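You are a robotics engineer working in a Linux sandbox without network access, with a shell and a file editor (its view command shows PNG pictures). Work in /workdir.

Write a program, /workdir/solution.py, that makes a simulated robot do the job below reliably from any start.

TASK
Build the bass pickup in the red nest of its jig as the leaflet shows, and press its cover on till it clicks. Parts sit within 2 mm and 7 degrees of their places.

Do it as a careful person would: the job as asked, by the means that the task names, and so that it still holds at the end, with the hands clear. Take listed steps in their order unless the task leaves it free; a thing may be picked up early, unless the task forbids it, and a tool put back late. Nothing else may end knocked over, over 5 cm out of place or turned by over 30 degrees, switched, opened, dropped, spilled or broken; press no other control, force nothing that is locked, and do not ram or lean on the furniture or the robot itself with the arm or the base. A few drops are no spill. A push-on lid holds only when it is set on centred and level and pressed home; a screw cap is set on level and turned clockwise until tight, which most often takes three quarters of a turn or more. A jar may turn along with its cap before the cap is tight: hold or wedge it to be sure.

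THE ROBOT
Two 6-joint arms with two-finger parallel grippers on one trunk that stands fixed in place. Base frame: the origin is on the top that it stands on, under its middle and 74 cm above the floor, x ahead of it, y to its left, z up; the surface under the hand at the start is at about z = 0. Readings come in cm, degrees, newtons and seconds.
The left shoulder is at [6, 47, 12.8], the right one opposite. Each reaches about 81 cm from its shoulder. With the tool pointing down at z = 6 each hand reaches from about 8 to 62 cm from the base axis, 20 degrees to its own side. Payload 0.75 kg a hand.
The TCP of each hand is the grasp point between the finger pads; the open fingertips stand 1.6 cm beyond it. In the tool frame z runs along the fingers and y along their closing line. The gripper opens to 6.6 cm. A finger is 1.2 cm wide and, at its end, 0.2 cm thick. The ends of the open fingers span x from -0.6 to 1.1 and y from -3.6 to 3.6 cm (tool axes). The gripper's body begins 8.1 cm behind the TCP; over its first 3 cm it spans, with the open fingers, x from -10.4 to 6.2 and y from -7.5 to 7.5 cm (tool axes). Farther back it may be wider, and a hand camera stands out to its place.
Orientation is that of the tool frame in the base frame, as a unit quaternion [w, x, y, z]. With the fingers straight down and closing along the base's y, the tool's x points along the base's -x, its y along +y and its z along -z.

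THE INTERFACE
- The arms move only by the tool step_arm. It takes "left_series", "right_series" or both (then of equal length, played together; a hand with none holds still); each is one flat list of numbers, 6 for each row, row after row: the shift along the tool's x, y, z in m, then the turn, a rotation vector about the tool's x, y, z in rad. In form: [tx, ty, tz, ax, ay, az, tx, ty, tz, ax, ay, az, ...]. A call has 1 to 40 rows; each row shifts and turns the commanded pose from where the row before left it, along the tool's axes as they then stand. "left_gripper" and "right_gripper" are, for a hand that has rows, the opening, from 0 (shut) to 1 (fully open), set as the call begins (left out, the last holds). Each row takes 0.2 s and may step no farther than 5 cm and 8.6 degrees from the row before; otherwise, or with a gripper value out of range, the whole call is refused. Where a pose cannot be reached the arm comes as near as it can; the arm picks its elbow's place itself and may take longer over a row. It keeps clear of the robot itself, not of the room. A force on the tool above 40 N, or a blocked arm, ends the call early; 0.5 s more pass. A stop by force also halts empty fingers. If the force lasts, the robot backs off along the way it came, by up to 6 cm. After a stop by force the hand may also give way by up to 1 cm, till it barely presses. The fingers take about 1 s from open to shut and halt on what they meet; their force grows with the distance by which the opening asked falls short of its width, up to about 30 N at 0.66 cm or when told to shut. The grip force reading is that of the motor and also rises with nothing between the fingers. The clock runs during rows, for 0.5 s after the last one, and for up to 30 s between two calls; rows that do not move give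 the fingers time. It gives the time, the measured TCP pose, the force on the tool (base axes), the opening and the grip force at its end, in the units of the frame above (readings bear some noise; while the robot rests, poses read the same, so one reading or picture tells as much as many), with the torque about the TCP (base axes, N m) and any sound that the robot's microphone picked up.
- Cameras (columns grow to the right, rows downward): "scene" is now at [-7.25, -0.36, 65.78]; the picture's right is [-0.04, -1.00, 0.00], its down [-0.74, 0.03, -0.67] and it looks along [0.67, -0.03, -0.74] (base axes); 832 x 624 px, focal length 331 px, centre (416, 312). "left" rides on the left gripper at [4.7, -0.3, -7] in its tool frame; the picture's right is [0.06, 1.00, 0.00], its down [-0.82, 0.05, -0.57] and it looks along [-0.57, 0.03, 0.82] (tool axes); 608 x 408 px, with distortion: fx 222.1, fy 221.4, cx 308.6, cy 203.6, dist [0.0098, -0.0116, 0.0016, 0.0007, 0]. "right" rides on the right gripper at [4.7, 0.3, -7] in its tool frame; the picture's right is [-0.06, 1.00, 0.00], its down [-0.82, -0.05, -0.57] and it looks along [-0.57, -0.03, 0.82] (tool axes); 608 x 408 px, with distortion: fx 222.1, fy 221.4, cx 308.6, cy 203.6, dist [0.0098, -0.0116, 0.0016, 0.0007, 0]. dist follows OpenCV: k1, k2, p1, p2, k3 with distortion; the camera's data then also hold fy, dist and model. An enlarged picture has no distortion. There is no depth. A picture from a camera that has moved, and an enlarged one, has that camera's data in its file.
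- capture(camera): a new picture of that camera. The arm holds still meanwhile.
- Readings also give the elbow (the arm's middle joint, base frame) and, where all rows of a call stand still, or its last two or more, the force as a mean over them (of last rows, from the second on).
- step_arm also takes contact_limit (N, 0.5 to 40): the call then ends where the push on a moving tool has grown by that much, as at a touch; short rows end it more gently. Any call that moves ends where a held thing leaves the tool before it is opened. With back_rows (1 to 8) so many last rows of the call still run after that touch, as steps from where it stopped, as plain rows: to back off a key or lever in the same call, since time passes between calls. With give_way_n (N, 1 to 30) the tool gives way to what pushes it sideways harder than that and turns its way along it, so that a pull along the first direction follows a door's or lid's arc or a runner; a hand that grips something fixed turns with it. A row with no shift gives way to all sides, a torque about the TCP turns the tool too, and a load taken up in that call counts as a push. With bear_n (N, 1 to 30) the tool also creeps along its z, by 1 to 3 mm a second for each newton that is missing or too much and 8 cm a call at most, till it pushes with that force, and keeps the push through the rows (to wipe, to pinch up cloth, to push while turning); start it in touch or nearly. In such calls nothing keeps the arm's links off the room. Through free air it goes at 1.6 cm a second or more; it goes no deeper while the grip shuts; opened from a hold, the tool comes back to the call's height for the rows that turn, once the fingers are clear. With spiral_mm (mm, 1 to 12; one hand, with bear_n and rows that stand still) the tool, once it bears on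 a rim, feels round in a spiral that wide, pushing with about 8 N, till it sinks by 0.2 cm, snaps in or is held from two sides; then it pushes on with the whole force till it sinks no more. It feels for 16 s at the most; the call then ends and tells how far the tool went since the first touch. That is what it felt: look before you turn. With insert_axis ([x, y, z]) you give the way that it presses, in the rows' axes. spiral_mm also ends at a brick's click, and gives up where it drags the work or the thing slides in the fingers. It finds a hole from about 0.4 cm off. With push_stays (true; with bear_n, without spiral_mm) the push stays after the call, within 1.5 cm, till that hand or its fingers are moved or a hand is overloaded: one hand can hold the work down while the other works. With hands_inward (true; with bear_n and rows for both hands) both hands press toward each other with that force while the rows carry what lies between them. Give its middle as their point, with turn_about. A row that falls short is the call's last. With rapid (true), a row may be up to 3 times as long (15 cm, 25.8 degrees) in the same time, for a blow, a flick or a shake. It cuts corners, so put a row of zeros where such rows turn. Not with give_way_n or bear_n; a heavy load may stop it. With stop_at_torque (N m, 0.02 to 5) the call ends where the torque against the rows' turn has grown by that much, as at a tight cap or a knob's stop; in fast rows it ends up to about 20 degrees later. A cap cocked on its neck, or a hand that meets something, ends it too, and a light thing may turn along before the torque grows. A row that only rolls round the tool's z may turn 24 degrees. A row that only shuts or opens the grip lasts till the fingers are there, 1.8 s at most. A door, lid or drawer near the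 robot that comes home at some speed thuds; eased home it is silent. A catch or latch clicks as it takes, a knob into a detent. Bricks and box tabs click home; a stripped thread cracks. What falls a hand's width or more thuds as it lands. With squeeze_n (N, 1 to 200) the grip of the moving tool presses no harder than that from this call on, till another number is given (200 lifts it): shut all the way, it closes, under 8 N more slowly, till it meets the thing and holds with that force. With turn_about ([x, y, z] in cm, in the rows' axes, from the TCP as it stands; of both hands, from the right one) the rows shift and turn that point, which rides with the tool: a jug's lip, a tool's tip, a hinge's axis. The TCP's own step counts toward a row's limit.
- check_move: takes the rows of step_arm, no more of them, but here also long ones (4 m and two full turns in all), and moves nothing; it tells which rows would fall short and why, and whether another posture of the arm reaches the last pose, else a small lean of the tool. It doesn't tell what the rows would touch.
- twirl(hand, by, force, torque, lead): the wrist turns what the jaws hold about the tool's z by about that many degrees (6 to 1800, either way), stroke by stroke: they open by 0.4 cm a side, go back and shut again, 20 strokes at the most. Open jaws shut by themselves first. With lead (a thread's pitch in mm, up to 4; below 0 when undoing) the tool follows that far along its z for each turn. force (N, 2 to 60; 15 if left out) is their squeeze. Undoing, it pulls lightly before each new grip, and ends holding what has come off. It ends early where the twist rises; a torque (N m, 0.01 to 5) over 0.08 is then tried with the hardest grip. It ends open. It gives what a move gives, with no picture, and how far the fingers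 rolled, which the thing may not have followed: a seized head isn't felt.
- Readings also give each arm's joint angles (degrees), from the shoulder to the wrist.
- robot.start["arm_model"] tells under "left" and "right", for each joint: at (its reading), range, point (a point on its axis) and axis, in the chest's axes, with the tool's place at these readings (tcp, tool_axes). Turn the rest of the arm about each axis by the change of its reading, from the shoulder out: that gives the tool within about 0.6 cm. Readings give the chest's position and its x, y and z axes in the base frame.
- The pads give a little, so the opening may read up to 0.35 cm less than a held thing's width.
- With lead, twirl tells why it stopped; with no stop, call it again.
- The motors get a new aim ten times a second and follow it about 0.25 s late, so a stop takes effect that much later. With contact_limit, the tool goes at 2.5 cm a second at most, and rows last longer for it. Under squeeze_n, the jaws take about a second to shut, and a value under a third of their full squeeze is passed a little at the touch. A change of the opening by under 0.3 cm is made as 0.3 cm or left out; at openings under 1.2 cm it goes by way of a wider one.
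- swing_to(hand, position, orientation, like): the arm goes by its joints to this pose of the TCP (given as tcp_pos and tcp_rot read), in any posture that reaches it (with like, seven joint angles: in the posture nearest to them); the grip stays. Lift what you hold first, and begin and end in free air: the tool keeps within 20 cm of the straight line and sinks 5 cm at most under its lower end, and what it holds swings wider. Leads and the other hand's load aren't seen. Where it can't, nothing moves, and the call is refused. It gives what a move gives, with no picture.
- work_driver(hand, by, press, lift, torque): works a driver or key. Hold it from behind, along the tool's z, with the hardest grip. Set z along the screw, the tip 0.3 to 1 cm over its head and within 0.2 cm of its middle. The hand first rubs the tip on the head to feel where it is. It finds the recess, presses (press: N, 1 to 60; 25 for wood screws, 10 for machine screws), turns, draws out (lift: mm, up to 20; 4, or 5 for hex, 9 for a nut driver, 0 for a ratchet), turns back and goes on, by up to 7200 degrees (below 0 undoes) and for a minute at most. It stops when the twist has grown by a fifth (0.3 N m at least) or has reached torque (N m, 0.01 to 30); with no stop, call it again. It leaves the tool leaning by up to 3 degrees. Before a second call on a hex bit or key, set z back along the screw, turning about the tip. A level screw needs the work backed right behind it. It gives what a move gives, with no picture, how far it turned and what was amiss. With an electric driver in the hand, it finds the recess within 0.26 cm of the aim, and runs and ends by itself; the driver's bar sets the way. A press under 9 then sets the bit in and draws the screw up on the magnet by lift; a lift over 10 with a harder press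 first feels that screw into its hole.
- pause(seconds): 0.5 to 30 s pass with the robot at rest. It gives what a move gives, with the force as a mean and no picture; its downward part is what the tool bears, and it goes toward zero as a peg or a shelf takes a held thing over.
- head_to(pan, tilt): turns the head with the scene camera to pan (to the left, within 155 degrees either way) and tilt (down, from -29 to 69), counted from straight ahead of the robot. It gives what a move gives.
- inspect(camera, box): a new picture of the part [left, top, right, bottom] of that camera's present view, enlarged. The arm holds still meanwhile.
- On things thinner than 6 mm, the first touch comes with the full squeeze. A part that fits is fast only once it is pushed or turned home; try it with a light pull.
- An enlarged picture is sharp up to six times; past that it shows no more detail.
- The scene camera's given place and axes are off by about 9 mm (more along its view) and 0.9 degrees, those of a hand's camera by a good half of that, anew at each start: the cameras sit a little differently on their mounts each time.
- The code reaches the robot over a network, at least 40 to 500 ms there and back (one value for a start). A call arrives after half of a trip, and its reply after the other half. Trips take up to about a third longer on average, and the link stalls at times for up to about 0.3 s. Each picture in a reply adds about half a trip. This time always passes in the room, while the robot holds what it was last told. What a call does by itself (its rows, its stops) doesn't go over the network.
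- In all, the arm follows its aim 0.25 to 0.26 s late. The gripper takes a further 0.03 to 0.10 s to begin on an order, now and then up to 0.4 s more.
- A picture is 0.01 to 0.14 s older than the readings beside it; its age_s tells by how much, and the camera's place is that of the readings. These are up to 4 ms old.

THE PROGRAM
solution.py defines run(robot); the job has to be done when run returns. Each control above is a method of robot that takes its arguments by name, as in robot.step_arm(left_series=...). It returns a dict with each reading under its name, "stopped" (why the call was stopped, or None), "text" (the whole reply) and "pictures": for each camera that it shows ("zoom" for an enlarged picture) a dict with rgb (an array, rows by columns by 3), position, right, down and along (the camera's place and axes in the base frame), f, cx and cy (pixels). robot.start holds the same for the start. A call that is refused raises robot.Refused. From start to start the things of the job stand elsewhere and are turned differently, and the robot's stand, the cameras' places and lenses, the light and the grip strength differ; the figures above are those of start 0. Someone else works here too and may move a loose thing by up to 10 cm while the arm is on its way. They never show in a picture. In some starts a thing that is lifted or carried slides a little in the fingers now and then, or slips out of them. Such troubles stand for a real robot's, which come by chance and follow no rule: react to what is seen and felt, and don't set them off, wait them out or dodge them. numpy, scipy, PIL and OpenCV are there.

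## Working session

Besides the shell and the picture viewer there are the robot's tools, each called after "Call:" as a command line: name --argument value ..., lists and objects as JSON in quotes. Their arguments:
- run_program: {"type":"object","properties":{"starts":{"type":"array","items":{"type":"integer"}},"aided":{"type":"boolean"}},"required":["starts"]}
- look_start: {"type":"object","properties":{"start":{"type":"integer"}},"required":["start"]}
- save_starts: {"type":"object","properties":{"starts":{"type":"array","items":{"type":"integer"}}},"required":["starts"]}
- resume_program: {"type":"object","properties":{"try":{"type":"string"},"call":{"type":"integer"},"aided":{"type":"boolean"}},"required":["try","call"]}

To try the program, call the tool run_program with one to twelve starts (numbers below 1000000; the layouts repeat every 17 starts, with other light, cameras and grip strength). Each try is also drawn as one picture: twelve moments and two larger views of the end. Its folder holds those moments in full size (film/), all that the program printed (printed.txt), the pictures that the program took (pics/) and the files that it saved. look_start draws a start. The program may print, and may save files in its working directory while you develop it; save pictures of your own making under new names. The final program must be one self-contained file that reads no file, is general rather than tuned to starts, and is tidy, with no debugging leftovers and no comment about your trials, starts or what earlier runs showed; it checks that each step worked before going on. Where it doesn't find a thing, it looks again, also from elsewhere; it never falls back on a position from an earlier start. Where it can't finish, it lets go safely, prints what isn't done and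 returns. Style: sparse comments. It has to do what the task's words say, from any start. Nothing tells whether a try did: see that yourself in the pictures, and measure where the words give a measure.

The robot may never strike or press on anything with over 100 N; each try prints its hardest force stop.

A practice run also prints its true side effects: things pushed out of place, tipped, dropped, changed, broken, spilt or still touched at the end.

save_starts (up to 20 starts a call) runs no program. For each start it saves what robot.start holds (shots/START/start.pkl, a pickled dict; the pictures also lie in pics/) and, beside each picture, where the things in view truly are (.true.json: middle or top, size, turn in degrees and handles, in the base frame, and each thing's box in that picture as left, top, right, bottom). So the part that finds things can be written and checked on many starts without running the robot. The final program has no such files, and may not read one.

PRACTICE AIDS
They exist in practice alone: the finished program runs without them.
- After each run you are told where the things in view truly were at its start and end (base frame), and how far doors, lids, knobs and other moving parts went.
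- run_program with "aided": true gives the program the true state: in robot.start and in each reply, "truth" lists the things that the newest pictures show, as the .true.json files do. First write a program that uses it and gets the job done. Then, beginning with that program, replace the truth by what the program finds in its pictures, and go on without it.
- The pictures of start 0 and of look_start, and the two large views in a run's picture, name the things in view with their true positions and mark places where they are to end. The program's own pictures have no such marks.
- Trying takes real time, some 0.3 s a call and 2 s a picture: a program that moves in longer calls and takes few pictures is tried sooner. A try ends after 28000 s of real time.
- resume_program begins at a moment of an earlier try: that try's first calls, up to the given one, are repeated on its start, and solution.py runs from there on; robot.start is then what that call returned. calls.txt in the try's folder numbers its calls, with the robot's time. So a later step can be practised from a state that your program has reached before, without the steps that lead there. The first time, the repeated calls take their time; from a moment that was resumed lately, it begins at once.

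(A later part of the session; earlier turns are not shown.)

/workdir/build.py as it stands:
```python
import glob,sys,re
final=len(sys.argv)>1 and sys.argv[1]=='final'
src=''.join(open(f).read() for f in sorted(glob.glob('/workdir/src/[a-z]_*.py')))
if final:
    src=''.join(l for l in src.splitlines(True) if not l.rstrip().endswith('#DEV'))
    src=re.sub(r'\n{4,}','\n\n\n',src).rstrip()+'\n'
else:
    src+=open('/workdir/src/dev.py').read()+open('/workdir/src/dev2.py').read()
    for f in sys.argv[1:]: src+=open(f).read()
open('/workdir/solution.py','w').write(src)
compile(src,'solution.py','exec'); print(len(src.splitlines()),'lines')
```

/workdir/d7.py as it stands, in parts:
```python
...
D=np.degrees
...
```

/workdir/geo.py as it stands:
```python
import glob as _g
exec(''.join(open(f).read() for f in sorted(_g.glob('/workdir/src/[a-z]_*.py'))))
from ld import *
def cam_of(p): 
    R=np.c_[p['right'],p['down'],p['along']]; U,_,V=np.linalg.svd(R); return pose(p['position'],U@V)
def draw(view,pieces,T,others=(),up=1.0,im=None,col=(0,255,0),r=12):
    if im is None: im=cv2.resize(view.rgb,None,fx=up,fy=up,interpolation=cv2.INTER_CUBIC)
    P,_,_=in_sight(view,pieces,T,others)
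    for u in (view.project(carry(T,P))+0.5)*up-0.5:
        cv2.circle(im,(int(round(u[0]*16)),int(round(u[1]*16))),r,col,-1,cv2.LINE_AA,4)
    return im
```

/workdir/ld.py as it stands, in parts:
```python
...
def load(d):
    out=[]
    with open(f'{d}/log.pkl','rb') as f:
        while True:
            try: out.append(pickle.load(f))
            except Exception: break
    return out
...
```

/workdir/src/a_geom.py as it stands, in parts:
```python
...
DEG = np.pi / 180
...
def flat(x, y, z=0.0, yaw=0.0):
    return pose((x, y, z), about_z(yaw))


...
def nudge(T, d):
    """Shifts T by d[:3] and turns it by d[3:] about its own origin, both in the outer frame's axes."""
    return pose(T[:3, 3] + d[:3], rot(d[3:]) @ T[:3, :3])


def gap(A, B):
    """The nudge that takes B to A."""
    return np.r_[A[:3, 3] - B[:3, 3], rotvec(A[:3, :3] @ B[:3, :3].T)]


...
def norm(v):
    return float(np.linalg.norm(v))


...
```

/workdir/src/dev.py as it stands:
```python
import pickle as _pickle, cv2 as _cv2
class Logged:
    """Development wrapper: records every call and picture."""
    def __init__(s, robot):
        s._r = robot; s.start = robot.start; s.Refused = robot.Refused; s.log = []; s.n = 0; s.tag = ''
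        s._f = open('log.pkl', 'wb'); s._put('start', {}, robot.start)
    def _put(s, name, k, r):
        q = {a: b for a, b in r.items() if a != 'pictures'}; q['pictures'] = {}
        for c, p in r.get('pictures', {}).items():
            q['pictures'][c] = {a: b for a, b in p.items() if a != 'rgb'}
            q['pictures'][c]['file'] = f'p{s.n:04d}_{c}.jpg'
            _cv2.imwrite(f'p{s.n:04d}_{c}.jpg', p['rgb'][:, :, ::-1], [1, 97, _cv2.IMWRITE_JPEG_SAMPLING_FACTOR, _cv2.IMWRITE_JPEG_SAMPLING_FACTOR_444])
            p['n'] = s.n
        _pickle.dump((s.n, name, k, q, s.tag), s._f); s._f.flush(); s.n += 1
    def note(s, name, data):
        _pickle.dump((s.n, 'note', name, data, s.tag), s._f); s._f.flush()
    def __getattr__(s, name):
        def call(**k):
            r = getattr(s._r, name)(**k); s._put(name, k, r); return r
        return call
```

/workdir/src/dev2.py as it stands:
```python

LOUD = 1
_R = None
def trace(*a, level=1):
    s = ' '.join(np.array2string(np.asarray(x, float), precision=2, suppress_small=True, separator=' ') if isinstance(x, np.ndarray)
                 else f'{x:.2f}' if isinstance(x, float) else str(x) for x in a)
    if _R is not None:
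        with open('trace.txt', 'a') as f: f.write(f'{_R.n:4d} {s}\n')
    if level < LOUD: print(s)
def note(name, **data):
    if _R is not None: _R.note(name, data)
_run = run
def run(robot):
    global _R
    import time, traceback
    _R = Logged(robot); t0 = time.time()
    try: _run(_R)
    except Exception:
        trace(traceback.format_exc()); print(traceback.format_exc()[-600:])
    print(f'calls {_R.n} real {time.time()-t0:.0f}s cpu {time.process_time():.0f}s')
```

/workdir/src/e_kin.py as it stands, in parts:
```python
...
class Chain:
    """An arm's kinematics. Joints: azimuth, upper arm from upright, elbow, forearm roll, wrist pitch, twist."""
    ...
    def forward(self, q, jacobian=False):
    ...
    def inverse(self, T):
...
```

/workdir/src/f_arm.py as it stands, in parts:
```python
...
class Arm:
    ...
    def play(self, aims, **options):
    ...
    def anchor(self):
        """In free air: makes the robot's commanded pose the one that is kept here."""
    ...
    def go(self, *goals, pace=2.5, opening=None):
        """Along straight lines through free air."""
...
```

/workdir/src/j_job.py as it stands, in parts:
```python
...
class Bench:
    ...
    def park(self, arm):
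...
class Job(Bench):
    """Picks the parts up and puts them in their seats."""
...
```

Call:
run_program --starts '[0]' --aided true

```text
start 0: the program ran to its end; ended at 218 s after 153 calls; force stops 0; side effects: none; picture: runs/012_start0/film.png
truly, at the start (base frame, cm): pickup base plate middle [20.1, 5.5, 1.0], turned -66.0 degrees; bar magnet middle [35.1, -3.9, 0.5], turned -31.0 degrees; maple spacer middle [45.7, 18.6, 0.5], turned 144.0 degrees; wound coil middle [18.3, 22.3, 0.6], turned -168.0 degrees; maple spacer middle [16.4, -20.3, 0.5], turned 75.0 degrees; wound coil middle [34.4, 35.3, 0.6], turned -112.0 degrees; pole piece middle [47.1, 5.1, 1.1], turned -54.0 degrees; pole piece middle [20.9, -21.3, 1.1], turned 67.0 degrees; pole piece middle [38.4, -10.5, 1.1], turned -39.0 degrees; pole piece middle [29.1, -15.8, 1.1], turned -160.0 degrees; pole piece middle [35.7, 25.6, 1.1], turned -94.0 degrees; pole piece middle [62.0, -4.6, 1.1], turned 9.0 degrees; pole piece middle [44.7, 12.5, 1.1], turned -43.0 degrees; pole piece middle [19.8, 14.4, 1.1], turned 159.0 degrees; pickup cover middle [45.4, -4.9, 1.2], turned -103.0 degrees; leaflet middle [61.7, 21.7, 13.3], turned -92.0 degrees
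truly, at the end (base frame, cm): pickup base plate middle [20.1, 5.5, 1.0], turned -66.0 degrees; bar magnet middle [35.1, -3.9, 0.5], turned -31.0 degrees; maple spacer middle [45.7, 18.6, 0.5], turned 144.0 degrees; wound coil middle [18.3, 22.3, 0.6], turned -168.0 degrees; maple spacer middle [16.4, -20.3, 0.5], turned 75.0 degrees; wound coil middle [34.4, 35.3, 0.6], turned -112.0 degrees; pole piece middle [47.1, 5.1, 1.1], turned -54.0 degrees; pole piece middle [20.9, -21.3, 1.1], turned 67.0 degrees; pole piece middle [38.4, -10.5, 1.1], turned -39.0 degrees; pole piece middle [29.1, -15.8, 1.1], turned -160.0 degrees; pole piece middle [35.7, 25.6, 1.1], turned -94.0 degrees; pole piece middle [62.0, -4.6, 1.1], turned 9.0 degrees; pole piece middle [44.7, 12.5, 1.1], turned -43.0 degrees; pole piece middle [19.8, 14.4, 1.1], turned 159.0 degrees; pickup cover middle [45.4, -4.9, 1.2], turned -103.0 degrees; lower cross brace middle [34.9, -40.0, 0.8], turned 0.0 degrees
calls 154 real 119s cpu 1s
```

```bash
cd /workdir && cat > d13.py <<'E'
from d7 import *
L=load('runs/012_start0'); K=Chain(L[0][3],'left'); X=[e[3] for e in L if e[1]=='note' and e[2]=='x']
f=lambda v:' '.join(f'{x:5.2f}' for x in v)
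S=[[x for x in X if x['tag']==t] for t in ('like','contact')]
for k in range(50):
    print(k,' | '.join(f(D(s[k]['cmd']-s[k]['q'])) for s in S))
for t in sorted({x['tag'] for x in X if 'big' in x['tag']}):
    E=np.array([D(x['cmd']-x['q']) for x in X if x['tag']==t]); P=np.array([gap(K.forward(x['cmd']),K.forward(x['q']))[:3]*10 for x in X if x['tag']==t])
    print(t,f(E.mean(0)),'sd',f(E.std(0)),'tcp sd mm',f(P.std(0)))
E
python3 d13.py
```

```text
0  0.06 -1.10 -0.28  0.06  0.07  0.06 | -0.01 -2.24 -0.14 -0.35 -0.02  0.20
1  0.10 -0.97 -0.36  0.11  0.13  0.11 |  0.06 -2.09 -0.22 -0.29  0.04  0.26
2  0.16 -0.85 -0.45  0.07  0.24  0.18 |  0.13 -1.96 -0.27 -0.23  0.18  0.33
3  0.12 -0.77 -0.25  0.15 -0.09  0.18 |  0.18 -1.77 -0.41 -0.09  0.06  0.32
4  0.01 -0.68 -0.25  0.20 -0.14  0.15 |  0.22 -1.62 -0.45 -0.08  0.10  0.38
5  0.04 -0.56 -0.30  0.27 -0.08  0.19 |  0.10 -1.50 -0.51 -0.05  0.19  0.30
6 -0.03 -0.44 -0.38  0.33 -0.02  0.08 |  0.11 -1.38 -0.55  0.03  0.23  0.28
7 -0.01 -0.33 -0.44  0.38  0.10  0.13 |  0.13 -1.23 -0.63  0.08  0.17  0.32
8  0.04 -0.49 -0.33  0.15 -0.21  0.12 |  0.13 -1.14 -0.60  0.14  0.13  0.35
9  0.10 -0.40 -0.34  0.21 -0.17  0.18 |  0.14 -1.00 -0.64  0.21  0.19  0.46
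10  0.01 -0.33 -0.40  0.28 -0.13  0.29 |  0.16 -0.86 -0.66  0.15  0.22  0.07
11  0.03 -0.27 -0.47  0.33 -0.05  0.33 |  0.17 -0.75 -0.67  0.20  0.25  0.06
12 -0.03 -0.19 -0.52  0.41  0.10  0.23 |  0.23 -0.63 -0.68 -0.06  0.27  0.11
13  0.04 -0.39 -0.48  0.18 -0.06  0.09 |  0.29 -0.55 -0.68 -0.04  0.28  0.21
14  0.07 -0.30 -0.55  0.23  0.03 -0.04 |  0.22 -0.45 -0.70  0.04  0.35  0.29
15  0.11 -0.22 -0.55  0.29  0.07  0.01 |  0.23 -0.29 -0.60  0.08  0.20  0.32
16  0.06 -0.13 -0.57  0.34  0.13 -0.04 |  0.16 -0.25 -0.56  0.13  0.17  0.26
17  0.14 -0.32 -0.58  0.07 -0.07  0.06 |  0.11 -0.12 -0.63  0.19  0.23  0.22
18  0.19 -0.29 -0.58  0.13 -0.02  0.12 |  0.13 -0.26 -0.66  0.02  0.08  0.28
19  0.11 -0.33 -0.63  0.23  0.04  0.11 |  0.18 -0.22 -0.66  0.07  0.13  0.33
20  0.16 -0.24 -0.64  0.31  0.08  0.16 |  0.23 -0.10 -0.73  0.13  0.20  0.39
21  0.05 -0.16 -0.65  0.35  0.14  0.03 |  0.19 -0.03 -0.74  0.18  0.25  0.40
22  0.13 -0.47 -0.50  0.07 -0.03  0.09 |  0.20 -0.35 -0.65 -0.02  0.10  0.04
23  0.19 -0.41 -0.46  0.13 -0.05  0.15 |  0.20 -0.25 -0.67  0.01  0.17  0.08
24  0.17 -0.31 -0.48  0.19  0.02  0.21 |  0.20 -0.18 -0.73  0.09  0.24  0.18
25  0.10 -0.44 -0.43  0.13 -0.03  0.14 |  0.10 -0.44 -0.56  0.03  0.10  0.11
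26  0.04 -0.57 -0.36  0.07 -0.09  0.09 |  0.02 -0.57 -0.35 -0.04 -0.09  0.03
27 -0.02 -0.70 -0.28  0.01 -0.19  0.02 | -0.03 -0.68 -0.26  0.01 -0.15 -0.03
28 -0.07 -0.80 -0.20 -0.07  0.00 -0.02 | -0.09 -0.81 -0.21 -0.05 -0.19 -0.09
29 -0.06 -0.93 -0.20 -0.13 -0.01 -0.05 |  0.00 -0.96 -0.11 -0.10 -0.24 -0.06
30 -0.05 -1.04 -0.15 -0.18 -0.07 -0.03 |  0.02 -1.06 -0.08 -0.16 -0.26 -0.03
31 -0.01 -1.16 -0.11 -0.23 -0.14  0.01 | -0.00 -1.19 -0.24 -0.24  0.03 -0.03
32 -0.06 -1.29 -0.26 -0.26  0.13 -0.04 | -0.06 -1.28 -0.27 -0.29  0.06 -0.09
33 -0.09 -1.41 -0.23 -0.30  0.07 -0.09 | -0.09 -1.39 -0.24 -0.30 -0.03 -0.22
34 -0.09 -1.51 -0.23 -0.38  0.04 -0.07 | -0.03 -1.48 -0.23 -0.35 -0.08 -0.17
35  0.00 -1.65 -0.14 -0.47 -0.02  0.00 | -0.04 -1.60 -0.19 -0.43 -0.14 -0.15
36 -0.05 -1.74 -0.32 -0.21  0.12 -0.08 | -0.10 -1.73 -0.32 -0.10  0.01 -0.16
37 -0.11 -1.84 -0.34 -0.17  0.16 -0.15 | -0.13 -1.83 -0.28 -0.18 -0.05 -0.29
38 -0.08 -1.92 -0.32 -0.22  0.10 -0.16 | -0.06 -1.94 -0.25 -0.21 -0.10 -0.29
39 -0.12 -2.03 -0.25 -0.28  0.03 -0.16 | -0.08 -2.03 -0.16 -0.31 -0.28 -0.33
40 -0.04 -2.13 -0.14 -0.35 -0.05 -0.10 | -0.02 -2.13 -0.10 -0.35 -0.32  0.23
41  0.03 -2.23 -0.06 -0.40 -0.17 -0.05 | -0.06 -2.24 -0.12 -0.19 -0.03  0.20
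42 -0.03 -2.34 -0.01 -0.45 -0.24 -0.11 | -0.09 -2.31 -0.18 -0.21  0.09  0.15
43 -0.01 -2.31 -0.16 -0.28  0.07 -0.10 | -0.10 -2.34 -0.16 -0.29 -0.02  0.04
44 -0.06 -2.34 -0.14 -0.29  0.03 -0.16 | -0.06 -2.45 -0.08 -0.34 -0.11  0.03
45 -0.08 -2.46 -0.08 -0.33 -0.03 -0.20 | -0.11 -2.20 -0.18 -0.17  0.01 -0.00
46 -0.07 -2.50 -0.06 -0.39 -0.07 -0.23 | -0.15 -2.30 -0.12 -0.22 -0.07 -0.05
47 -0.06 -2.19 -0.16 -0.27 -0.05  0.05 | -0.09 -2.34 -0.13 -0.26 -0.11 -0.05
48 -0.08 -2.26 -0.16 -0.34 -0.06  0.11 | -0.10 -2.45 -0.05 -0.33 -0.18 -0.08
49 -0.13 -2.41 -0.03 -0.39 -0.10  0.05 | -0.14 -2.31 -0.11 -0.19 -0.02 -0.15
big1.0_-1 -0.12 -2.42  0.11 -0.18 -0.28 -0.10 sd  0.08  0.14  0.19  0.08  0.12  0.15 tcp sd mm  0.72  0.30  0.61
big1.0_1  0.11 -0.33 -0.58  0.12  0.21  0.18 sd  0.09  0.17  0.22  0.11  0.18  0.20 tcp sd mm  0.56  0.37  0.46
big2.0_-1 -0.14 -2.45  0.10 -0.20 -0.25 -0.22 sd  0.11  0.14  0.22  0.12  0.23  0.17 tcp sd mm  0.68  0.51  0.42
big2.0_1  0.15 -0.18 -0.89  0.08  0.33  0.22 sd  0.11  0.10  0.18  0.13  0.10  0.23 tcp sd mm  0.75  0.55  0.46
big3.5_-1 -0.10 -2.42  0.11 -0.23 -0.32 -0.05 sd  0.06  0.20  0.30  0.12  0.21  0.11 tcp sd mm  0.92  0.36  0.36
big3.5_1  0.17 -0.30 -0.67  0.01  0.19  0.26 sd  0.12  0.17  0.30  0.14  0.25  0.22 tcp sd mm  0.82  0.19  0.44
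```

```bash
cd /workdir && cat > d15.py <<'E'
from d7 import *
L=load('runs/012_start0'); K=Chain(L[0][3],'left'); X=[e[3] for e in L if e[1]=='note' and e[2]=='x' and 'big' in e[3]['tag']]
f=lambda v:' '.join(f'{x:5.2f}' for x in v)
sg=np.array([int(x['tag'].split('_')[1]) for x in X]); E=np.array([x['q']-x['cmd'] for x in X])
for s in (1,-1): E[sg==s]-=E[sg==s].mean(0)
for x,e in zip(X,E):
    C=K.forward(x['cmd']); A=K.forward(x['cmd']+e); g=gap(A,C)
    qa=Rotation.from_matrix(A[:3,:3]).as_quat(); qc=Rotation.from_matrix(C[:3,:3]).as_quat()
    print(x['tag'].ljust(9),f(D(e)),'|',f(g[:3]*10),'|',f(D(g[3:])),f'{D(norm(g[3:])):.2f}','|',f(C[:3,3]*10),'|',f(qc*100),'|',f(qa*100))
E
python3 d15.py
```

```text
big1.0_-1  0.01 -0.01  0.19 -0.04 -0.18 -0.06 | -0.17  0.12 -0.91 | -0.02  0.03  0.08 0.09 | 329.57 96.41 145.07 | 70.83 70.58 -0.15  1.18 | 70.79 70.63 -0.19  1.17
big1.0_1   0.15  0.08  0.01 -0.20 -0.04  0.28 |  0.50  0.19 -0.65 | -0.08  0.18 -0.10 0.22 | 331.78 95.71 144.60 | 70.51 70.90 -0.52  1.21 | 70.57 70.84 -0.68  1.15
big1.0_-1 -0.02 -0.16  0.15 -0.19 -0.11 -0.06 | -0.83 -0.21  0.55 | -0.21  0.08  0.07 0.24 | 325.40 90.51 148.21 | 71.13 70.27 -0.46  1.65 | 71.09 70.31 -0.64  1.73
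big1.0_1   0.14  0.26 -0.35 -0.04  0.19  0.25 |  1.35 -0.11 -0.25 |  0.06  0.09 -0.10 0.14 | 331.92 96.60 143.41 | 70.82 70.59  0.18  1.15 | 70.88 70.53  0.16  1.06
big1.0_-1  0.05 -0.16  0.14  0.02 -0.11 -0.15 |  0.21  0.50  0.51 | -0.09 -0.08  0.20 0.23 | 331.22 95.54 146.72 | 70.63 70.78 -0.46  1.41 | 70.51 70.90 -0.46  1.51
big1.0_1  -0.07  0.14 -0.25 -0.05  0.13 -0.03 | -0.25 -0.97  0.13 | -0.01  0.05 -0.03 0.06 | 327.81 94.94 146.43 | 71.05 70.36 -0.05  1.22 | 71.07 70.34 -0.09  1.19
big1.0_-1 -0.11  0.05  0.01  0.03 -0.03  0.11 | -0.62 -0.52 -0.46 |  0.05 -0.01 -0.23 0.23 | 329.50 95.67 144.87 | 71.23 70.18  0.18  1.38 | 71.37 70.03  0.21  1.35
big1.0_1  -0.04 -0.23  0.25 -0.05 -0.26 -0.22 | -0.53 -0.11  0.53 | -0.22 -0.10  0.19 0.31 | 330.72 99.17 143.37 | 70.90 70.52 -0.15  0.50 | 70.78 70.64 -0.23  0.70
big1.0_-1 -0.03  0.07 -0.02 -0.03  0.02 -0.21 | -0.23 -0.23 -0.47 |  0.04  0.07  0.19 0.20 | 331.71 98.07 142.03 | 70.54 70.87 -0.42  0.69 | 70.43 70.99 -0.44  0.62
big1.0_1  -0.06 -0.16  0.13  0.15 -0.22 -0.24 |  0.13 -0.10  0.61 | -0.12 -0.26  0.16 0.33 | 327.85 94.03 144.06 | 70.92 70.49 -0.03  1.28 | 70.83 70.58  0.07  1.51
big1.0_-1 -0.11 -0.18  0.11  0.07  0.04 -0.17 | -0.94  0.16  0.87 |  0.01 -0.07  0.04 0.08 | 326.56 97.27 145.76 | 70.81 70.61 -0.27  0.91 | 70.78 70.63 -0.22  0.95
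big1.0_1  -0.05  0.15 -0.33  0.05  0.22 -0.03 |  0.21 -0.69  0.49 |  0.06 -0.01 -0.03 0.07 | 330.18 97.52 141.54 | 70.56 70.86 -0.66  0.55 | 70.58 70.84 -0.61  0.53
big1.0_-1  0.13  0.22 -0.31 -0.11  0.11  0.25 |  1.13 -0.43 -0.13 | -0.05  0.10 -0.10 0.15 | 329.27 97.96 144.37 | 70.74 70.68 -0.49  0.97 | 70.80 70.61 -0.58  0.94
big1.0_1   0.04  0.24 -0.39 -0.11  0.24  0.05 |  0.50 -0.73  0.12 |  0.01  0.14  0.01 0.14 | 329.09 95.46 140.60 | 70.56 70.86 -0.27  0.67 | 70.55 70.87 -0.35  0.58
big1.0_-1  0.07  0.13 -0.32  0.05  0.20  0.10 |  1.03 -0.14  0.64 |  0.04 -0.04 -0.04 0.07 | 327.98 94.88 143.28 | 71.37 70.03  0.17  1.10 | 71.40 70.01  0.22  1.10
big1.0_1   0.14 -0.00 -0.15 -0.17 -0.01  0.27 |  0.86 -0.23  0.82 | -0.23  0.04 -0.10 0.25 | 328.43 94.77 142.62 | 71.01 70.40 -0.31  0.77 | 71.07 70.34 -0.47  0.89
big2.0_-1  0.18  0.17 -0.11 -0.09 -0.00  0.47 |  1.21  0.18 -0.78 | -0.01  0.09 -0.28 0.30 | 329.16 94.50 149.25 | 70.90 70.51 -0.60  1.47 | 71.07 70.33 -0.66  1.42
big2.0_1  -0.05  0.04 -0.02  0.12  0.04 -0.15 | -0.02  0.03 -0.19 |  0.11 -0.06  0.09 0.15 | 327.67 95.33 146.94 | 70.89 70.51 -0.55  1.35 | 70.84 70.57 -0.44  1.32
big2.0_-1  0.21  0.20 -0.39 -0.21  0.39  0.12 |  0.98  0.25  0.44 |  0.04  0.28  0.12 0.31 | 325.54 92.17 145.69 | 71.24 70.16 -0.17  1.23 | 71.17 70.24 -0.32  1.04
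big2.0_1   0.07 -0.19  0.22 -0.25 -0.09  0.10 | -0.65  0.37  0.39 | -0.20  0.16  0.01 0.26 | 329.71 99.61 145.32 | 70.90 70.52  0.07  0.80 | 70.89 70.52 -0.15  0.82
big2.0_-1  0.04 -0.30  0.41  0.07 -0.46  0.21 |  0.31  0.49  0.31 | -0.25 -0.27 -0.18 0.41 | 329.78 96.13 143.57 | 70.46 70.96 -0.51  0.90 | 70.57 70.84 -0.50  1.22
big2.0_1  -0.05 -0.00  0.08 -0.07 -0.10 -0.20 | -0.48 -0.37 -0.37 | -0.06  0.04  0.16 0.18 | 326.82 91.84 146.04 | 71.07 70.34 -0.51  1.47 | 70.97 70.44 -0.57  1.48
big2.0_-1 -0.01 -0.01  0.04  0.11 -0.19 -0.00 |  0.52 -0.26 -0.14 | -0.07 -0.18 -0.03 0.20 | 330.12 98.25 142.56 | 70.97 70.45  0.20  0.50 | 70.98 70.43  0.27  0.66
big2.0_1   0.12  0.02 -0.10 -0.16 -0.03  0.26 |  0.67 -0.19  0.41 | -0.19  0.06 -0.11 0.22 | 324.70 93.53 142.23 | 71.31 70.10  0.00  0.68 | 71.37 70.04 -0.15  0.76
big2.0_-1 -0.03  0.03 -0.10  0.01  0.14  0.09 | -0.21 -0.08  0.27 |  0.06  0.03 -0.12 0.14 | 331.78 93.80 149.65 | 70.92 70.48 -0.33  1.95 | 70.99 70.40 -0.31  1.89
big2.0_1  -0.19 -0.26  0.49  0.13 -0.26 -0.36 | -1.60  0.38 -0.45 |  0.04 -0.12  0.15 0.20 | 329.05 94.39 146.90 | 70.55 70.86 -0.35  1.34 | 70.46 70.95 -0.25  1.39
big2.0_-1 -0.08 -0.02  0.12 -0.09 -0.05 -0.13 | -0.94 -0.26 -0.46 | -0.01  0.10  0.06 0.12 | 328.55 94.19 147.87 | 70.61 70.80 -0.82  1.26 | 70.57 70.84 -0.89  1.21
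big2.0_1  -0.06 -0.09  0.30  0.11 -0.20  0.16 | -0.45  0.41 -0.84 |  0.07 -0.09 -0.24 0.26 | 326.83 97.19 143.46 | 70.61 70.81 -0.13  0.73 | 70.76 70.66 -0.04  0.74
big2.0_-1 -0.05 -0.01  0.15  0.22 -0.03  0.00 |  0.01  0.64 -0.71 |  0.21 -0.11 -0.08 0.25 | 331.28 100.19 141.85 | 70.56 70.86 -0.05  0.41 | 70.61 70.81  0.15  0.35
big2.0_1   0.18 -0.05  0.21  0.04 -0.02  0.35 |  0.76  1.61 -0.73 |  0.15  0.04 -0.18 0.24 | 333.71 94.29 148.53 | 70.65 70.74 -0.07  2.12 | 70.76 70.63 -0.00  2.00
big2.0_-1 -0.11  0.08 -0.05 -0.03 -0.06 -0.00 | -0.54 -0.92 -0.36 | -0.05  0.01 -0.10 0.11 | 328.56 95.95 147.24 | 70.91 70.49 -0.27  1.38 | 70.98 70.43 -0.30  1.40
big2.0_1  -0.07 -0.17  0.24  0.05  0.00 -0.14 | -0.94  0.67  0.08 |  0.09  0.01  0.06 0.11 | 329.04 93.64 141.87 | 70.62 70.79 -0.32  1.19 | 70.58 70.83 -0.27  1.13
big3.5_-1  0.05  0.09 -0.11 -0.10  0.04 -0.17 |  0.26 -0.23 -0.15 | -0.04  0.09  0.24 0.26 | 333.89 97.14 146.31 | 70.52 70.88  0.17  1.65 | 70.37 71.03  0.09  1.61
big3.5_1   0.07  0.03 -0.08 -0.02  0.03 -0.13 |  0.53  0.06  0.23 | -0.04  0.01  0.20 0.20 | 329.42 92.81 145.43 | 70.99 70.41 -0.41  1.57 | 70.86 70.54 -0.43  1.59
big3.5_-1  0.06  0.19 -0.32  0.12  0.14 -0.16 |  1.29 -0.21  0.15 |  0.08 -0.09  0.20 0.23 | 330.05 96.13 146.58 | 70.85 70.55 -0.54  1.32 | 70.73 70.68 -0.43  1.32
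big3.5_1  -0.09  0.13 -0.22  0.22  0.25 -0.11 |  0.10 -0.03  0.09 |  0.26 -0.08 -0.00 0.27 | 330.90 95.38 141.36 | 70.89 70.53  0.02  0.84 | 70.89 70.53  0.23  0.73
big3.5_-1  0.03 -0.34  0.57 -0.13 -0.41  0.16 | -0.79  0.79 -0.26 | -0.22 -0.00 -0.11 0.25 | 332.58 96.89 148.44 | 70.50 70.90  0.53  1.68 | 70.56 70.83  0.40  1.82
big3.5_1  -0.16 -0.13  0.16  0.18 -0.11 -0.15 | -0.74 -0.14  0.21 |  0.04 -0.20 -0.05 0.20 | 329.00 96.19 144.83 | 70.92 70.49  0.21  0.91 | 70.95 70.46  0.36  1.01
big3.5_-1 -0.03  0.05 -0.12  0.17  0.14 -0.13 |  0.33  0.19  0.20 |  0.16 -0.09  0.08 0.20 | 326.94 94.82 149.26 | 71.13 70.28 -0.57  1.23 | 71.08 70.33 -0.42  1.20
big3.5_1  -0.08 -0.19  0.48 -0.03 -0.39 -0.27 | -1.03  0.17 -0.97 | -0.10 -0.02  0.19 0.22 | 329.16 89.33 151.49 | 70.76 70.61 -0.70  2.68 | 70.64 70.72 -0.74  2.76
big3.5_-1 -0.12  0.08 -0.22  0.14  0.35  0.02 | -0.49 -0.07  0.47 |  0.25  0.01 -0.16 0.30 | 329.75 99.95 145.16 | 70.57 70.85 -0.21  0.56 | 70.67 70.75 -0.06  0.40
big3.5_1  -0.17 -0.16  0.26  0.23 -0.21 -0.30 | -0.73 -0.01 -0.08 |  0.04 -0.25  0.09 0.27 | 327.81 94.41 140.08 | 70.82 70.60 -0.40  0.48 | 70.77 70.65 -0.21  0.61
big3.5_-1 -0.11 -0.36  0.44 -0.10 -0.09 -0.02 | -1.99  0.61  0.56 | -0.07  0.07 -0.08 0.13 | 331.92 98.32 146.64 | 70.64 70.77  0.01  1.40 | 70.69 70.72 -0.08  1.40
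big3.5_1   0.11  0.09 -0.25 -0.19  0.33  0.25 |  0.15  0.19  0.55 |  0.04  0.25 -0.12 0.28 | 328.64 92.72 141.20 | 70.86 70.55 -0.27  0.99 | 70.94 70.48 -0.41  0.82
big3.5_-1 -0.03  0.15 -0.17  0.16  0.12 -0.07 |  0.50 -0.10 -0.28 |  0.17 -0.08  0.02 0.18 | 330.58 93.95 144.87 | 70.63 70.78 -0.29  1.48 | 70.62 70.79 -0.14  1.43
big3.5_1   0.16  0.32 -0.46  0.05  0.30  0.33 |  1.75  0.03 -0.19 |  0.16  0.05 -0.18 0.25 | 334.92 97.38 144.45 | 70.23 71.17 -0.54  1.30 | 70.34 71.06 -0.48  1.17
big3.5_-1  0.00  0.04 -0.08 -0.05  0.05 -0.21 | -0.02 -0.24  0.12 | -0.03  0.05  0.21 0.22 | 331.29 96.06 149.51 | 70.75 70.66  0.11  1.63 | 70.61 70.79  0.07  1.62
big3.5_1  -0.04  0.15 -0.24  0.01  0.23  0.04 | -0.08 -0.37  0.02 |  0.12  0.08 -0.08 0.16 | 331.77 91.85 151.69 | 70.63 70.75 -0.35  2.34 | 70.68 70.70 -0.32  2.21
```

```bash
cd /workdir && cat > src/e6.py <<'E'
def _run(robot):
    job=Job(robot); a,b=job.arms
    job.park(b); a.anchor()
    H=flat(33,10,12,np.pi/2); a.go(H,pace=4.5); a.anchor()
    def rec(tag):
        r=a.reply; note('x',tag=tag,q=a.q.copy(),cmd=a.chain.inverse(a.command),F=np.r_[r['left_ft_force'],r['left_ft_torque']],t=r['time'])
    c=a.chain.inverse(a.command); rng=np.random.default_rng(0)
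    def app(g,s,tag):
        ww=np.array([1,1.5,-1,1,1,1])*DEG*s
        a.play([g-ww-np.array([0,2*DEG,0,0,0,0])]*3+[g]*3); rec(tag)
    for i in range(4):
        g=c+rng.normal(size=6)*.3*DEG
        for s in (1.5,1.5,1.5,2.0,2.0,2.7): app(g,s,f'rep{i}_{s}')
    C=a.chain.forward(c)
    for name,d in (('x',[.025,0,0,0,0,0]),('yaw',[0,0,0,0,0,.05*DEG]),('rx',[0,0,0,.05*DEG,0,0])):
        for i in range(26): app(a.chain.inverse(nudge(C,np.array(d)*i)),1.5,name)
E
python3 build.py src/e6.py
cat > d15.py <<'E'
from d7 import *
L=load('runs/013_start0'); K=Chain(L[0][3],'left'); X=[e[3] for e in L if e[1]=='note' and e[2]=='x']
f=lambda v:' '.join(f'{x:5.2f}' for x in v)
E=np.array([x['q']-x['cmd'] for x in X]); E-=E.mean(0); C0=K.forward(X[24]['cmd'])
for x,e in zip(X,E):
    C=K.forward(x['cmd']); A=K.forward(x['cmd']+e); g=gap(A,C); h=gap(A,C0)
    print(x['tag'].ljust(9),f(D(e)),'|',f(g[:3]*10),'|',f(D(g[3:])),*(['|',f(h[:3]*10),f(D(h[3:]))] if 'rep' not in x['tag'] else []))
E
```

```text
1729 lines
```

Call:
run_program --starts '[0]' --aided true

```text
start 0: the program ran to its end; ended at 219 s after 107 calls; force stops 0; side effects: none; picture: runs/013_start0/film.png
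truly, at the start (base frame, cm): pickup base plate middle [20.1, 5.5, 1.0], turned -66.0 degrees; bar magnet middle [35.1, -3.9, 0.5], turned -31.0 degrees; maple spacer middle [45.7, 18.6, 0.5], turned 144.0 degrees; wound coil middle [18.3, 22.3, 0.6], turned -168.0 degrees; maple spacer middle [16.4, -20.3, 0.5], turned 75.0 degrees; wound coil middle [34.4, 35.3, 0.6], turned -112.0 degrees; pole piece middle [47.1, 5.1, 1.1], turned -54.0 degrees; pole piece middle [20.9, -21.3, 1.1], turned 67.0 degrees; pole piece middle [38.4, -10.5, 1.1], turned -39.0 degrees; pole piece middle [29.1, -15.8, 1.1], turned -160.0 degrees; pole piece middle [35.7, 25.6, 1.1], turned -94.0 degrees; pole piece middle [62.0, -4.6, 1.1], turned 9.0 degrees; pole piece middle [44.7, 12.5, 1.1], turned -43.0 degrees; pole piece middle [19.8, 14.4, 1.1], turned 159.0 degrees; pickup cover middle [45.4, -4.9, 1.2], turned -103.0 degrees; leaflet middle [61.7, 21.7, 13.3], turned -92.0 degrees
truly, at the end (base frame, cm): pickup base plate middle [20.1, 5.5, 1.0], turned -66.0 degrees; bar magnet middle [35.1, -3.9, 0.5], turned -31.0 degrees; maple spacer middle [45.7, 18.6, 0.5], turned 144.0 degrees; wound coil middle [18.3, 22.3, 0.6], turned -168.0 degrees; maple spacer middle [16.4, -20.3, 0.5], turned 75.0 degrees; wound coil middle [34.4, 35.3, 0.6], turned -112.0 degrees; pole piece middle [47.1, 5.1, 1.1], turned -54.0 degrees; pole piece middle [20.9, -21.3, 1.1], turned 67.0 degrees; pole piece middle [38.4, -10.5, 1.1], turned -39.0 degrees; pole piece middle [29.1, -15.8, 1.1], turned -160.0 degrees; pole piece middle [35.7, 25.6, 1.1], turned -94.0 degrees; pole piece middle [62.0, -4.6, 1.1], turned 9.0 degrees; pole piece middle [44.7, 12.5, 1.1], turned -43.0 degrees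; pole piece middle [19.8, 14.4, 1.1], turned 159.0 degrees; pickup cover middle [45.4, -4.9, 1.2], turned -103.0 degrees; lower cross brace middle [34.9, -40.0, 0.8], turned 0.0 degrees
calls 108 real 133s cpu 1s
```

```bash
cd /workdir && python3 d15.py
```

```text
rep0_1.5   0.01  0.07 -0.01  0.06 -0.14  0.10 |  0.52 -0.28 -0.49 | -0.03 -0.09 -0.10
rep0_1.5   0.04 -0.15  0.12 -0.06  0.06  0.04 | -0.38  0.66  0.55 | -0.01  0.07  0.01
rep0_1.5   0.10 -0.37  0.50 -0.06 -0.17  0.07 | -0.46  1.68  0.39 | -0.07  0.02  0.04
rep0_2.0  -0.11 -0.31  0.43  0.26 -0.13 -0.07 | -0.87  1.18  0.28 |  0.13 -0.21 -0.08
rep0_2.0   0.03 -0.08  0.12 -0.07 -0.02  0.13 | -0.28  0.39 -0.04 | -0.02  0.07 -0.09
rep0_2.7  -0.05 -0.21  0.28  0.05 -0.05 -0.06 | -0.79  0.77  0.21 |  0.05 -0.03  0.01
rep1_1.5   0.15  0.01  0.04  0.00 -0.04  0.16 |  0.93  0.73 -0.32 |  0.02  0.01 -0.01
rep1_1.5   0.09  0.21 -0.21 -0.14  0.07  0.01 |  0.65 -0.41 -0.56 | -0.03  0.15  0.10
rep1_1.5   0.03  0.13 -0.26 -0.02  0.27 -0.09 |  0.25 -0.09  0.30 |  0.10  0.10  0.11
rep1_2.0   0.04  0.20 -0.35 -0.02  0.16  0.05 |  0.76 -0.66  0.20 |  0.00  0.02 -0.01
rep1_2.0  -0.20  0.15 -0.41  0.11  0.25 -0.23 | -0.48 -1.44  0.87 |  0.06 -0.08  0.01
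rep1_2.7   0.01 -0.02  0.27 -0.05 -0.35  0.17 | -0.03 -0.09 -1.25 | -0.11 -0.02 -0.15
rep2_1.5   0.06 -0.08  0.22 -0.13 -0.22  0.37 | -0.08  0.17 -0.49 | -0.14  0.05 -0.29
rep2_1.5   0.05 -0.02  0.12 -0.13 -0.10  0.00 | -0.14  0.09 -0.41 | -0.08  0.10  0.06
rep2_1.5   0.01  0.04  0.00 -0.07 -0.03 -0.15 | -0.03 -0.15 -0.33 | -0.03  0.07  0.17
rep2_2.0  -0.12  0.12 -0.18  0.13  0.08 -0.28 | -0.12 -0.72 -0.04 |  0.09 -0.08  0.15
rep2_2.0  -0.19 -0.16  0.29  0.18 -0.12 -0.33 | -1.21  0.20 -0.26 |  0.10 -0.13  0.12
rep2_2.7   0.03 -0.43  0.48 -0.07 -0.24  0.05 | -0.77  1.12  0.95 | -0.20 -0.05 -0.00
rep3_1.5  -0.11 -0.03 -0.06  0.10  0.12  0.00 | -0.48 -0.18  0.60 |  0.07 -0.07 -0.12
rep3_1.5   0.02 -0.15  0.24 -0.07 -0.21  0.05 | -0.26  0.25 -0.04 | -0.13 -0.02 -0.02
rep3_1.5   0.05 -0.23  0.28 -0.06 -0.05  0.06 | -0.46  0.99  0.41 | -0.04  0.05 -0.00
rep3_2.0  -0.16 -0.08 -0.05  0.15  0.14 -0.03 | -0.79 -0.18  0.87 |  0.10 -0.11 -0.15
rep3_2.0  -0.14 -0.06  0.16  0.05 -0.09 -0.01 | -1.00 -0.28 -0.35 |  0.04 -0.04 -0.14
rep3_2.7  -0.08  0.03  0.10 -0.00 -0.22  0.08 | -0.30 -0.66 -0.77 | -0.07 -0.05 -0.16
x          0.05  0.02  0.12 -0.11 -0.20  0.23 |  0.09 -0.16 -0.76 | -0.11  0.05 -0.16 |  0.09 -0.16 -0.76 -0.11  0.05 -0.16
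x          0.05  0.13 -0.01  0.10 -0.09  0.19 |  0.79  0.09 -1.02 |  0.09 -0.06 -0.16 |  1.08  0.06 -1.06  0.09 -0.06 -0.16
x          0.04  0.09 -0.07  0.00 -0.00  0.18 |  0.49 -0.07 -0.37 |  0.02  0.00 -0.14 |  1.07 -0.04 -0.36  0.02  0.00 -0.14
x          0.09 -0.01 -0.02 -0.08  0.01  0.17 |  0.41  0.20  0.18 | -0.06  0.05 -0.07 |  1.18  0.19  0.14 -0.06  0.05 -0.07
x          0.01  0.10 -0.08  0.09  0.04  0.05 |  0.42  0.02 -0.38 |  0.10 -0.04 -0.06 |  1.48 -0.03 -0.36  0.10 -0.04 -0.06
x         -0.00  0.05 -0.10 -0.00  0.01  0.05 |  0.21 -0.34  0.08 | -0.03 -0.02 -0.05 |  1.48 -0.33  0.04 -0.03 -0.02 -0.05
x         -0.14  0.02 -0.06 -0.00 -0.01 -0.09 | -0.78 -0.91  0.15 | -0.04 -0.02 -0.05 |  0.78 -0.93  0.16 -0.04 -0.02 -0.05
x         -0.14 -0.16  0.13  0.08  0.10 -0.11 | -1.27  0.24  0.59 |  0.10 -0.02 -0.05 |  0.48  0.28  0.54  0.10 -0.02 -0.05
x         -0.15  0.01 -0.15  0.09  0.21 -0.12 | -0.77 -0.42  0.64 |  0.11 -0.02 -0.04 |  1.28 -0.43  0.65  0.11 -0.02 -0.04
x         -0.16 -0.04  0.05  0.04 -0.04 -0.13 | -0.97 -0.58  0.09 | -0.00 -0.05 -0.03 |  1.29 -0.63  0.05 -0.00 -0.05 -0.03
x          0.02 -0.16  0.25 -0.08 -0.07  0.01 | -0.57  0.67 -0.07 | -0.02  0.07  0.03 |  1.98  0.68 -0.06 -0.02  0.07  0.03
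x         -0.03 -0.25  0.33 -0.06 -0.17 -0.08 | -0.87  0.42  0.29 | -0.11 -0.00  0.06 |  1.88  0.39  0.25 -0.11 -0.00  0.06
x         -0.02 -0.03  0.03 -0.01  0.06 -0.10 | -0.39  0.17  0.02 |  0.05  0.05  0.07 |  2.67  0.20  0.02  0.05  0.05  0.07
x         -0.01  0.21 -0.38 -0.06  0.19 -0.05 |  0.31 -0.98  0.31 | -0.02  0.06  0.04 |  3.57 -1.00  0.26 -0.02  0.06  0.04
x          0.04  0.12 -0.35 -0.01  0.22 -0.08 |  0.70 -0.42  0.84 | -0.01  0.00  0.12 |  4.27 -0.38  0.84 -0.01  0.00  0.12
x         -0.10  0.01 -0.11 -0.01  0.10 -0.21 | -0.60 -0.59  0.50 | -0.01  0.01  0.11 |  3.17 -0.59  0.44 -0.01  0.01  0.11
x         -0.03 -0.01 -0.11 -0.07  0.15 -0.13 | -0.40 -0.24  0.65 | -0.02  0.07  0.11 |  3.67 -0.29  0.65 -0.02  0.07  0.11
x          0.00  0.00 -0.12  0.08  0.16  0.22 |  0.20  0.21  0.60 |  0.08 -0.04 -0.23 |  4.49  0.22  0.54  0.08 -0.04 -0.23
x         -0.03 -0.01 -0.09 -0.03  0.10 -0.11 | -0.22 -0.22  0.55 | -0.02  0.02  0.09 |  4.37 -0.26  0.54 -0.02  0.02  0.09
x          0.00  0.17 -0.27 -0.03  0.04 -0.06 |  0.57 -0.87  0.00 | -0.06 -0.01  0.07 |  5.37 -0.86 -0.06 -0.06 -0.01  0.07
x          0.05  0.05 -0.15 -0.12 -0.00 -0.04 |  0.37 -0.54  0.37 | -0.15  0.04  0.10 |  5.39 -0.58  0.36 -0.15  0.04  0.10
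x         -0.10 -0.00 -0.04  0.05 -0.03 -0.24 | -0.34 -0.59  0.22 | -0.03 -0.08  0.14 |  4.98 -0.59  0.15 -0.03 -0.08  0.14
x         -0.04 -0.01  0.14 -0.02 -0.17  0.01 | -0.34 -0.25 -0.62 | -0.05 -0.01 -0.05 |  5.20 -0.29 -0.64 -0.05 -0.01 -0.05
x          0.05  0.07  0.03  0.00 -0.07  0.00 |  0.42  0.12 -0.67 |  0.02  0.01  0.04 |  6.17  0.12 -0.75  0.02  0.01  0.04
x          0.02  0.20 -0.30 -0.01  0.14 -0.03 |  0.61 -0.62 -0.02 |  0.02  0.03  0.05 |  6.68 -0.57 -0.05  0.02  0.03  0.05
x          0.15  0.04 -0.01 -0.14  0.10  0.10 |  0.40  0.64 -0.26 |  0.02  0.18  0.07 |  6.69  0.63 -0.25  0.02  0.18  0.07
yaw        0.04  0.03  0.14  0.02  0.07 -0.01 | -0.18  0.88 -0.95 |  0.20  0.12  0.05 | -0.10  0.85 -0.97  0.20  0.12  0.05
yaw        0.03  0.14  0.02  0.08 -0.11  0.03 |  0.63  0.02 -1.20 |  0.08 -0.03 -0.01 |  0.69 -0.04 -1.26  0.08 -0.03  0.04
yaw       -0.03 -0.09  0.21  0.13 -0.15 -0.04 | -0.06  0.44 -0.33 |  0.05 -0.13 -0.01 | -0.02  0.47 -0.35  0.05 -0.13  0.10
yaw        0.18  0.13 -0.24 -0.04  0.21  0.22 |  1.25  0.50  0.20 |  0.06  0.08 -0.04 |  1.27  0.49  0.13  0.07  0.09  0.11
yaw        0.06  0.03 -0.05  0.07  0.01  0.16 |  0.68  0.22  0.04 |  0.03 -0.07 -0.11 |  0.67  0.20  0.02  0.03 -0.07  0.09
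yaw       -0.03 -0.00 -0.03 -0.04 -0.05  0.17 | -0.10 -0.45  0.19 | -0.09 -0.02 -0.19 | -0.03 -0.40  0.13 -0.09 -0.02  0.06
yaw       -0.01 -0.01 -0.09 -0.13 -0.01 -0.12 | -0.18 -0.64  0.57 | -0.17  0.04  0.13 | -0.13 -0.62  0.55 -0.16  0.04  0.43
yaw       -0.10  0.01 -0.11  0.08  0.10 -0.19 | -0.36 -0.40  0.51 |  0.04 -0.06  0.07 | -0.34 -0.41  0.44  0.04 -0.06  0.43
yaw        0.06 -0.01  0.12 -0.04 -0.11  0.05 |  0.19  0.31 -0.54 | -0.03  0.03  0.01 |  0.28  0.28 -0.56 -0.02  0.03  0.41
yaw       -0.01 -0.04  0.06 -0.02 -0.18  0.02 |  0.11 -0.35  0.00 | -0.14 -0.08 -0.02 |  0.17 -0.32 -0.07 -0.14 -0.07  0.43
yaw        0.06 -0.09 -0.05 -0.17  0.22  0.03 | -0.45  0.39  0.95 | -0.03  0.18  0.05 | -0.43  0.40  0.92 -0.03  0.18  0.55
yaw        0.02  0.19 -0.51 -0.04  0.39  0.00 |  0.56 -0.67  1.11 |  0.04  0.07  0.03 |  0.65 -0.69  1.04  0.04  0.08  0.58
yaw        0.04  0.36 -0.57 -0.04  0.31  0.07 |  1.01 -1.06  0.06 |  0.06  0.09 -0.02 |  1.06 -1.11  0.04  0.06  0.09  0.58
yaw        0.08  0.32 -0.52 -0.14  0.21  0.15 |  1.06 -1.14  0.11 | -0.06  0.12 -0.04 |  1.08 -1.12  0.04 -0.06  0.12  0.61
yaw        0.17  0.16 -0.44 -0.14  0.26  0.28 |  1.30 -0.31  0.98 | -0.09  0.09 -0.10 |  1.38 -0.32  0.96 -0.09  0.09  0.60
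yaw        0.10  0.03 -0.08 -0.12  0.04  0.20 |  0.43  0.01  0.20 | -0.08  0.08 -0.09 |  0.47 -0.03  0.13 -0.08  0.09  0.66
yaw        0.03  0.08  0.04  0.09 -0.07  0.15 |  0.48  0.21 -0.84 |  0.09 -0.05 -0.14 |  0.48  0.24 -0.86  0.10 -0.05  0.66
yaw        0.07 -0.09 -0.00 -0.02 -0.05 -0.03 |  0.52  0.18  0.71 | -0.12 -0.06  0.11 |  0.57  0.18  0.63 -0.12 -0.06  0.96
yaw        0.16 -0.07 -0.02 -0.11 -0.01  0.04 |  0.78  0.43  0.66 | -0.14  0.03  0.13 |  0.78  0.40  0.64 -0.14  0.03  1.03
yaw        0.01 -0.30  0.46  0.02 -0.21 -0.10 | -0.67  1.13  0.01 | -0.04 -0.04  0.10 | -0.62  1.16 -0.07 -0.04 -0.04  1.06
yaw        0.01 -0.02 -0.02 -0.05  0.07 -0.03 | -0.14  0.09  0.27 | -0.00  0.05  0.05 | -0.13  0.08  0.24 -0.00  0.05  1.06
yaw       -0.04 -0.07  0.07 -0.14 -0.08 -0.05 | -0.67 -0.41  0.22 | -0.15  0.07  0.04 | -0.61 -0.45  0.14 -0.14  0.08  1.09
yaw       -0.07  0.12 -0.14  0.12 -0.02 -0.04 |  0.27 -0.66 -0.23 |  0.04 -0.12 -0.05 |  0.28 -0.63 -0.26  0.04 -0.12  1.06
yaw        0.08  0.18 -0.38  0.06  0.22  0.14 |  1.22 -0.20  0.52 |  0.06 -0.04 -0.07 |  1.27 -0.21  0.44  0.06 -0.04  1.09
yaw       -0.02  0.09 -0.24  0.06  0.23  0.09 |  0.19 -0.20  0.55 |  0.09 -0.01 -0.11 |  0.28 -0.24  0.53  0.09 -0.01  1.09
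yaw       -0.13  0.08 -0.08  0.15  0.20  0.02 | -0.65 -0.06 -0.19 |  0.25 -0.01 -0.18 | -0.62 -0.04 -0.26  0.25 -0.01  1.07
rx        -0.11 -0.06  0.24  0.05 -0.25 -0.23 | -0.69 -0.30 -0.74 | -0.04 -0.08  0.11 | -0.61 -0.26 -0.77 -0.04 -0.08  0.11
rx         0.09 -0.13  0.34 -0.09 -0.26 -0.06 |  0.01  0.74 -0.69 | -0.10  0.04  0.17 |  0.07  0.76 -0.76 -0.04  0.04  0.17
rx         0.03 -0.03  0.27 -0.03 -0.21 -0.09 | -0.17  0.44 -1.16 |  0.01  0.05  0.12 | -0.12  0.45 -1.18  0.11  0.05  0.12
rx         0.02 -0.01  0.09  0.09 -0.04 -0.09 |  0.24  0.47 -0.41 |  0.08 -0.04  0.10 |  0.28  0.46 -0.47  0.24 -0.04  0.10
rx        -0.12  0.25 -0.35  0.22  0.25 -0.22 |  0.23 -0.68 -0.18 |  0.24 -0.09  0.07 |  0.26 -0.71 -0.17  0.44 -0.09  0.07
rx        -0.03 -0.26  0.32  0.09 -0.21 -0.15 | -0.36  0.62  0.37 | -0.07 -0.16  0.11 | -0.34  0.58  0.34  0.19 -0.16  0.11
rx        -0.02 -0.06  0.25  0.04 -0.02 -0.13 | -0.63  0.80 -0.82 |  0.16  0.07  0.11 | -0.62  0.85 -0.89  0.46  0.07  0.11
rx         0.05  0.06 -0.09 -0.05  0.02 -0.03 |  0.37 -0.14  0.03 | -0.04  0.03  0.09 |  0.38 -0.12  0.03  0.31  0.03  0.09
rx        -0.00 -0.01  0.08  0.08 -0.02 -0.11 |  0.07  0.37 -0.33 |  0.08 -0.03  0.09 |  0.07  0.38 -0.37  0.49 -0.03  0.10
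rx         0.11  0.11 -0.14 -0.04 -0.01  0.01 |  0.99 -0.11 -0.19 | -0.06  0.01  0.11 |  1.08 -0.13 -0.26  0.40  0.01  0.11
rx        -0.10  0.06 -0.20  0.02  0.15 -0.19 | -0.41 -0.69  0.52 |  0.02 -0.00  0.09 | -0.33 -0.72  0.53  0.53 -0.00  0.09
rx        -0.11 -0.17  0.10  0.03  0.06 -0.19 | -1.00  0.14  0.84 |  0.01 -0.03  0.08 | -0.93  0.09  0.82  0.56 -0.03  0.08
rx         0.08 -0.23  0.17  0.06 -0.03  0.05 |  0.30  1.06  0.97 | -0.04 -0.10  0.02 |  0.37  1.10  0.93  0.56 -0.10  0.02
rx         0.07 -0.11  0.08 -0.07  0.06 -0.02 | -0.09  0.67  0.49 | -0.02  0.07  0.10 | -0.04  0.68  0.42  0.64  0.07  0.11
rx        -0.06 -0.07  0.24  0.04 -0.14 -0.14 | -0.57  0.28 -0.68 |  0.05 -0.02  0.08 | -0.53  0.28 -0.67  0.75 -0.02  0.08
rx        -0.03 -0.06  0.20  0.15 -0.09 -0.04 | -0.07  0.58 -0.56 |  0.12 -0.09 -0.01 | -0.03  0.56 -0.57  0.87 -0.09 -0.00
rx         0.02  0.02  0.05 -0.01  0.03  0.05 | -0.07  0.32 -0.46 |  0.08  0.07 -0.03 | -0.04  0.27 -0.49  0.88  0.07 -0.03
rx         0.02  0.24 -0.24 -0.05  0.16  0.07 |  0.33 -0.44 -0.63 |  0.10  0.13 -0.03 |  0.35 -0.41 -0.68  0.95  0.13 -0.03
rx         0.19  0.17 -0.20 -0.16  0.08  0.22 |  1.13  0.08 -0.31 | -0.05  0.15 -0.01 |  1.15  0.08 -0.38  0.85  0.15 -0.00
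rx         0.08  0.14 -0.14  0.01  0.04  0.10 |  0.84  0.00 -0.40 |  0.04  0.01 -0.02 |  0.85 -0.02 -0.48  0.99  0.01 -0.03
rx         0.03  0.08 -0.00  0.02 -0.05  0.09 |  0.37  0.02 -0.59 |  0.03  0.00 -0.06 |  0.37 -0.02 -0.58  1.04  0.00 -0.06
rx         0.08 -0.05  0.11 -0.10 -0.15  0.13 |  0.26  0.14 -0.19 | -0.13  0.03 -0.04 |  0.25  0.18 -0.19  0.92  0.03 -0.03
rx         0.04 -0.01  0.07  0.01 -0.13  0.10 |  0.38  0.07 -0.27 | -0.05 -0.05 -0.07 |  0.47  0.09 -0.29  1.05 -0.05 -0.06
rx        -0.14 -0.07  0.02  0.15  0.02 -0.00 | -0.55 -0.19  0.44 |  0.07 -0.14 -0.15 | -0.47 -0.20  0.41  1.22 -0.14 -0.15
rx        -0.07 -0.10  0.32 -0.03 -0.36 -0.03 | -0.62 -0.30 -0.84 | -0.14 -0.06 -0.04 | -0.54 -0.34 -0.88  1.07 -0.06 -0.04
rx        -0.09 -0.05  0.09  0.13 -0.10 -0.05 | -0.22 -0.14 -0.05 |  0.02 -0.14 -0.06 | -0.15 -0.11 -0.09  1.27 -0.15 -0.06
```

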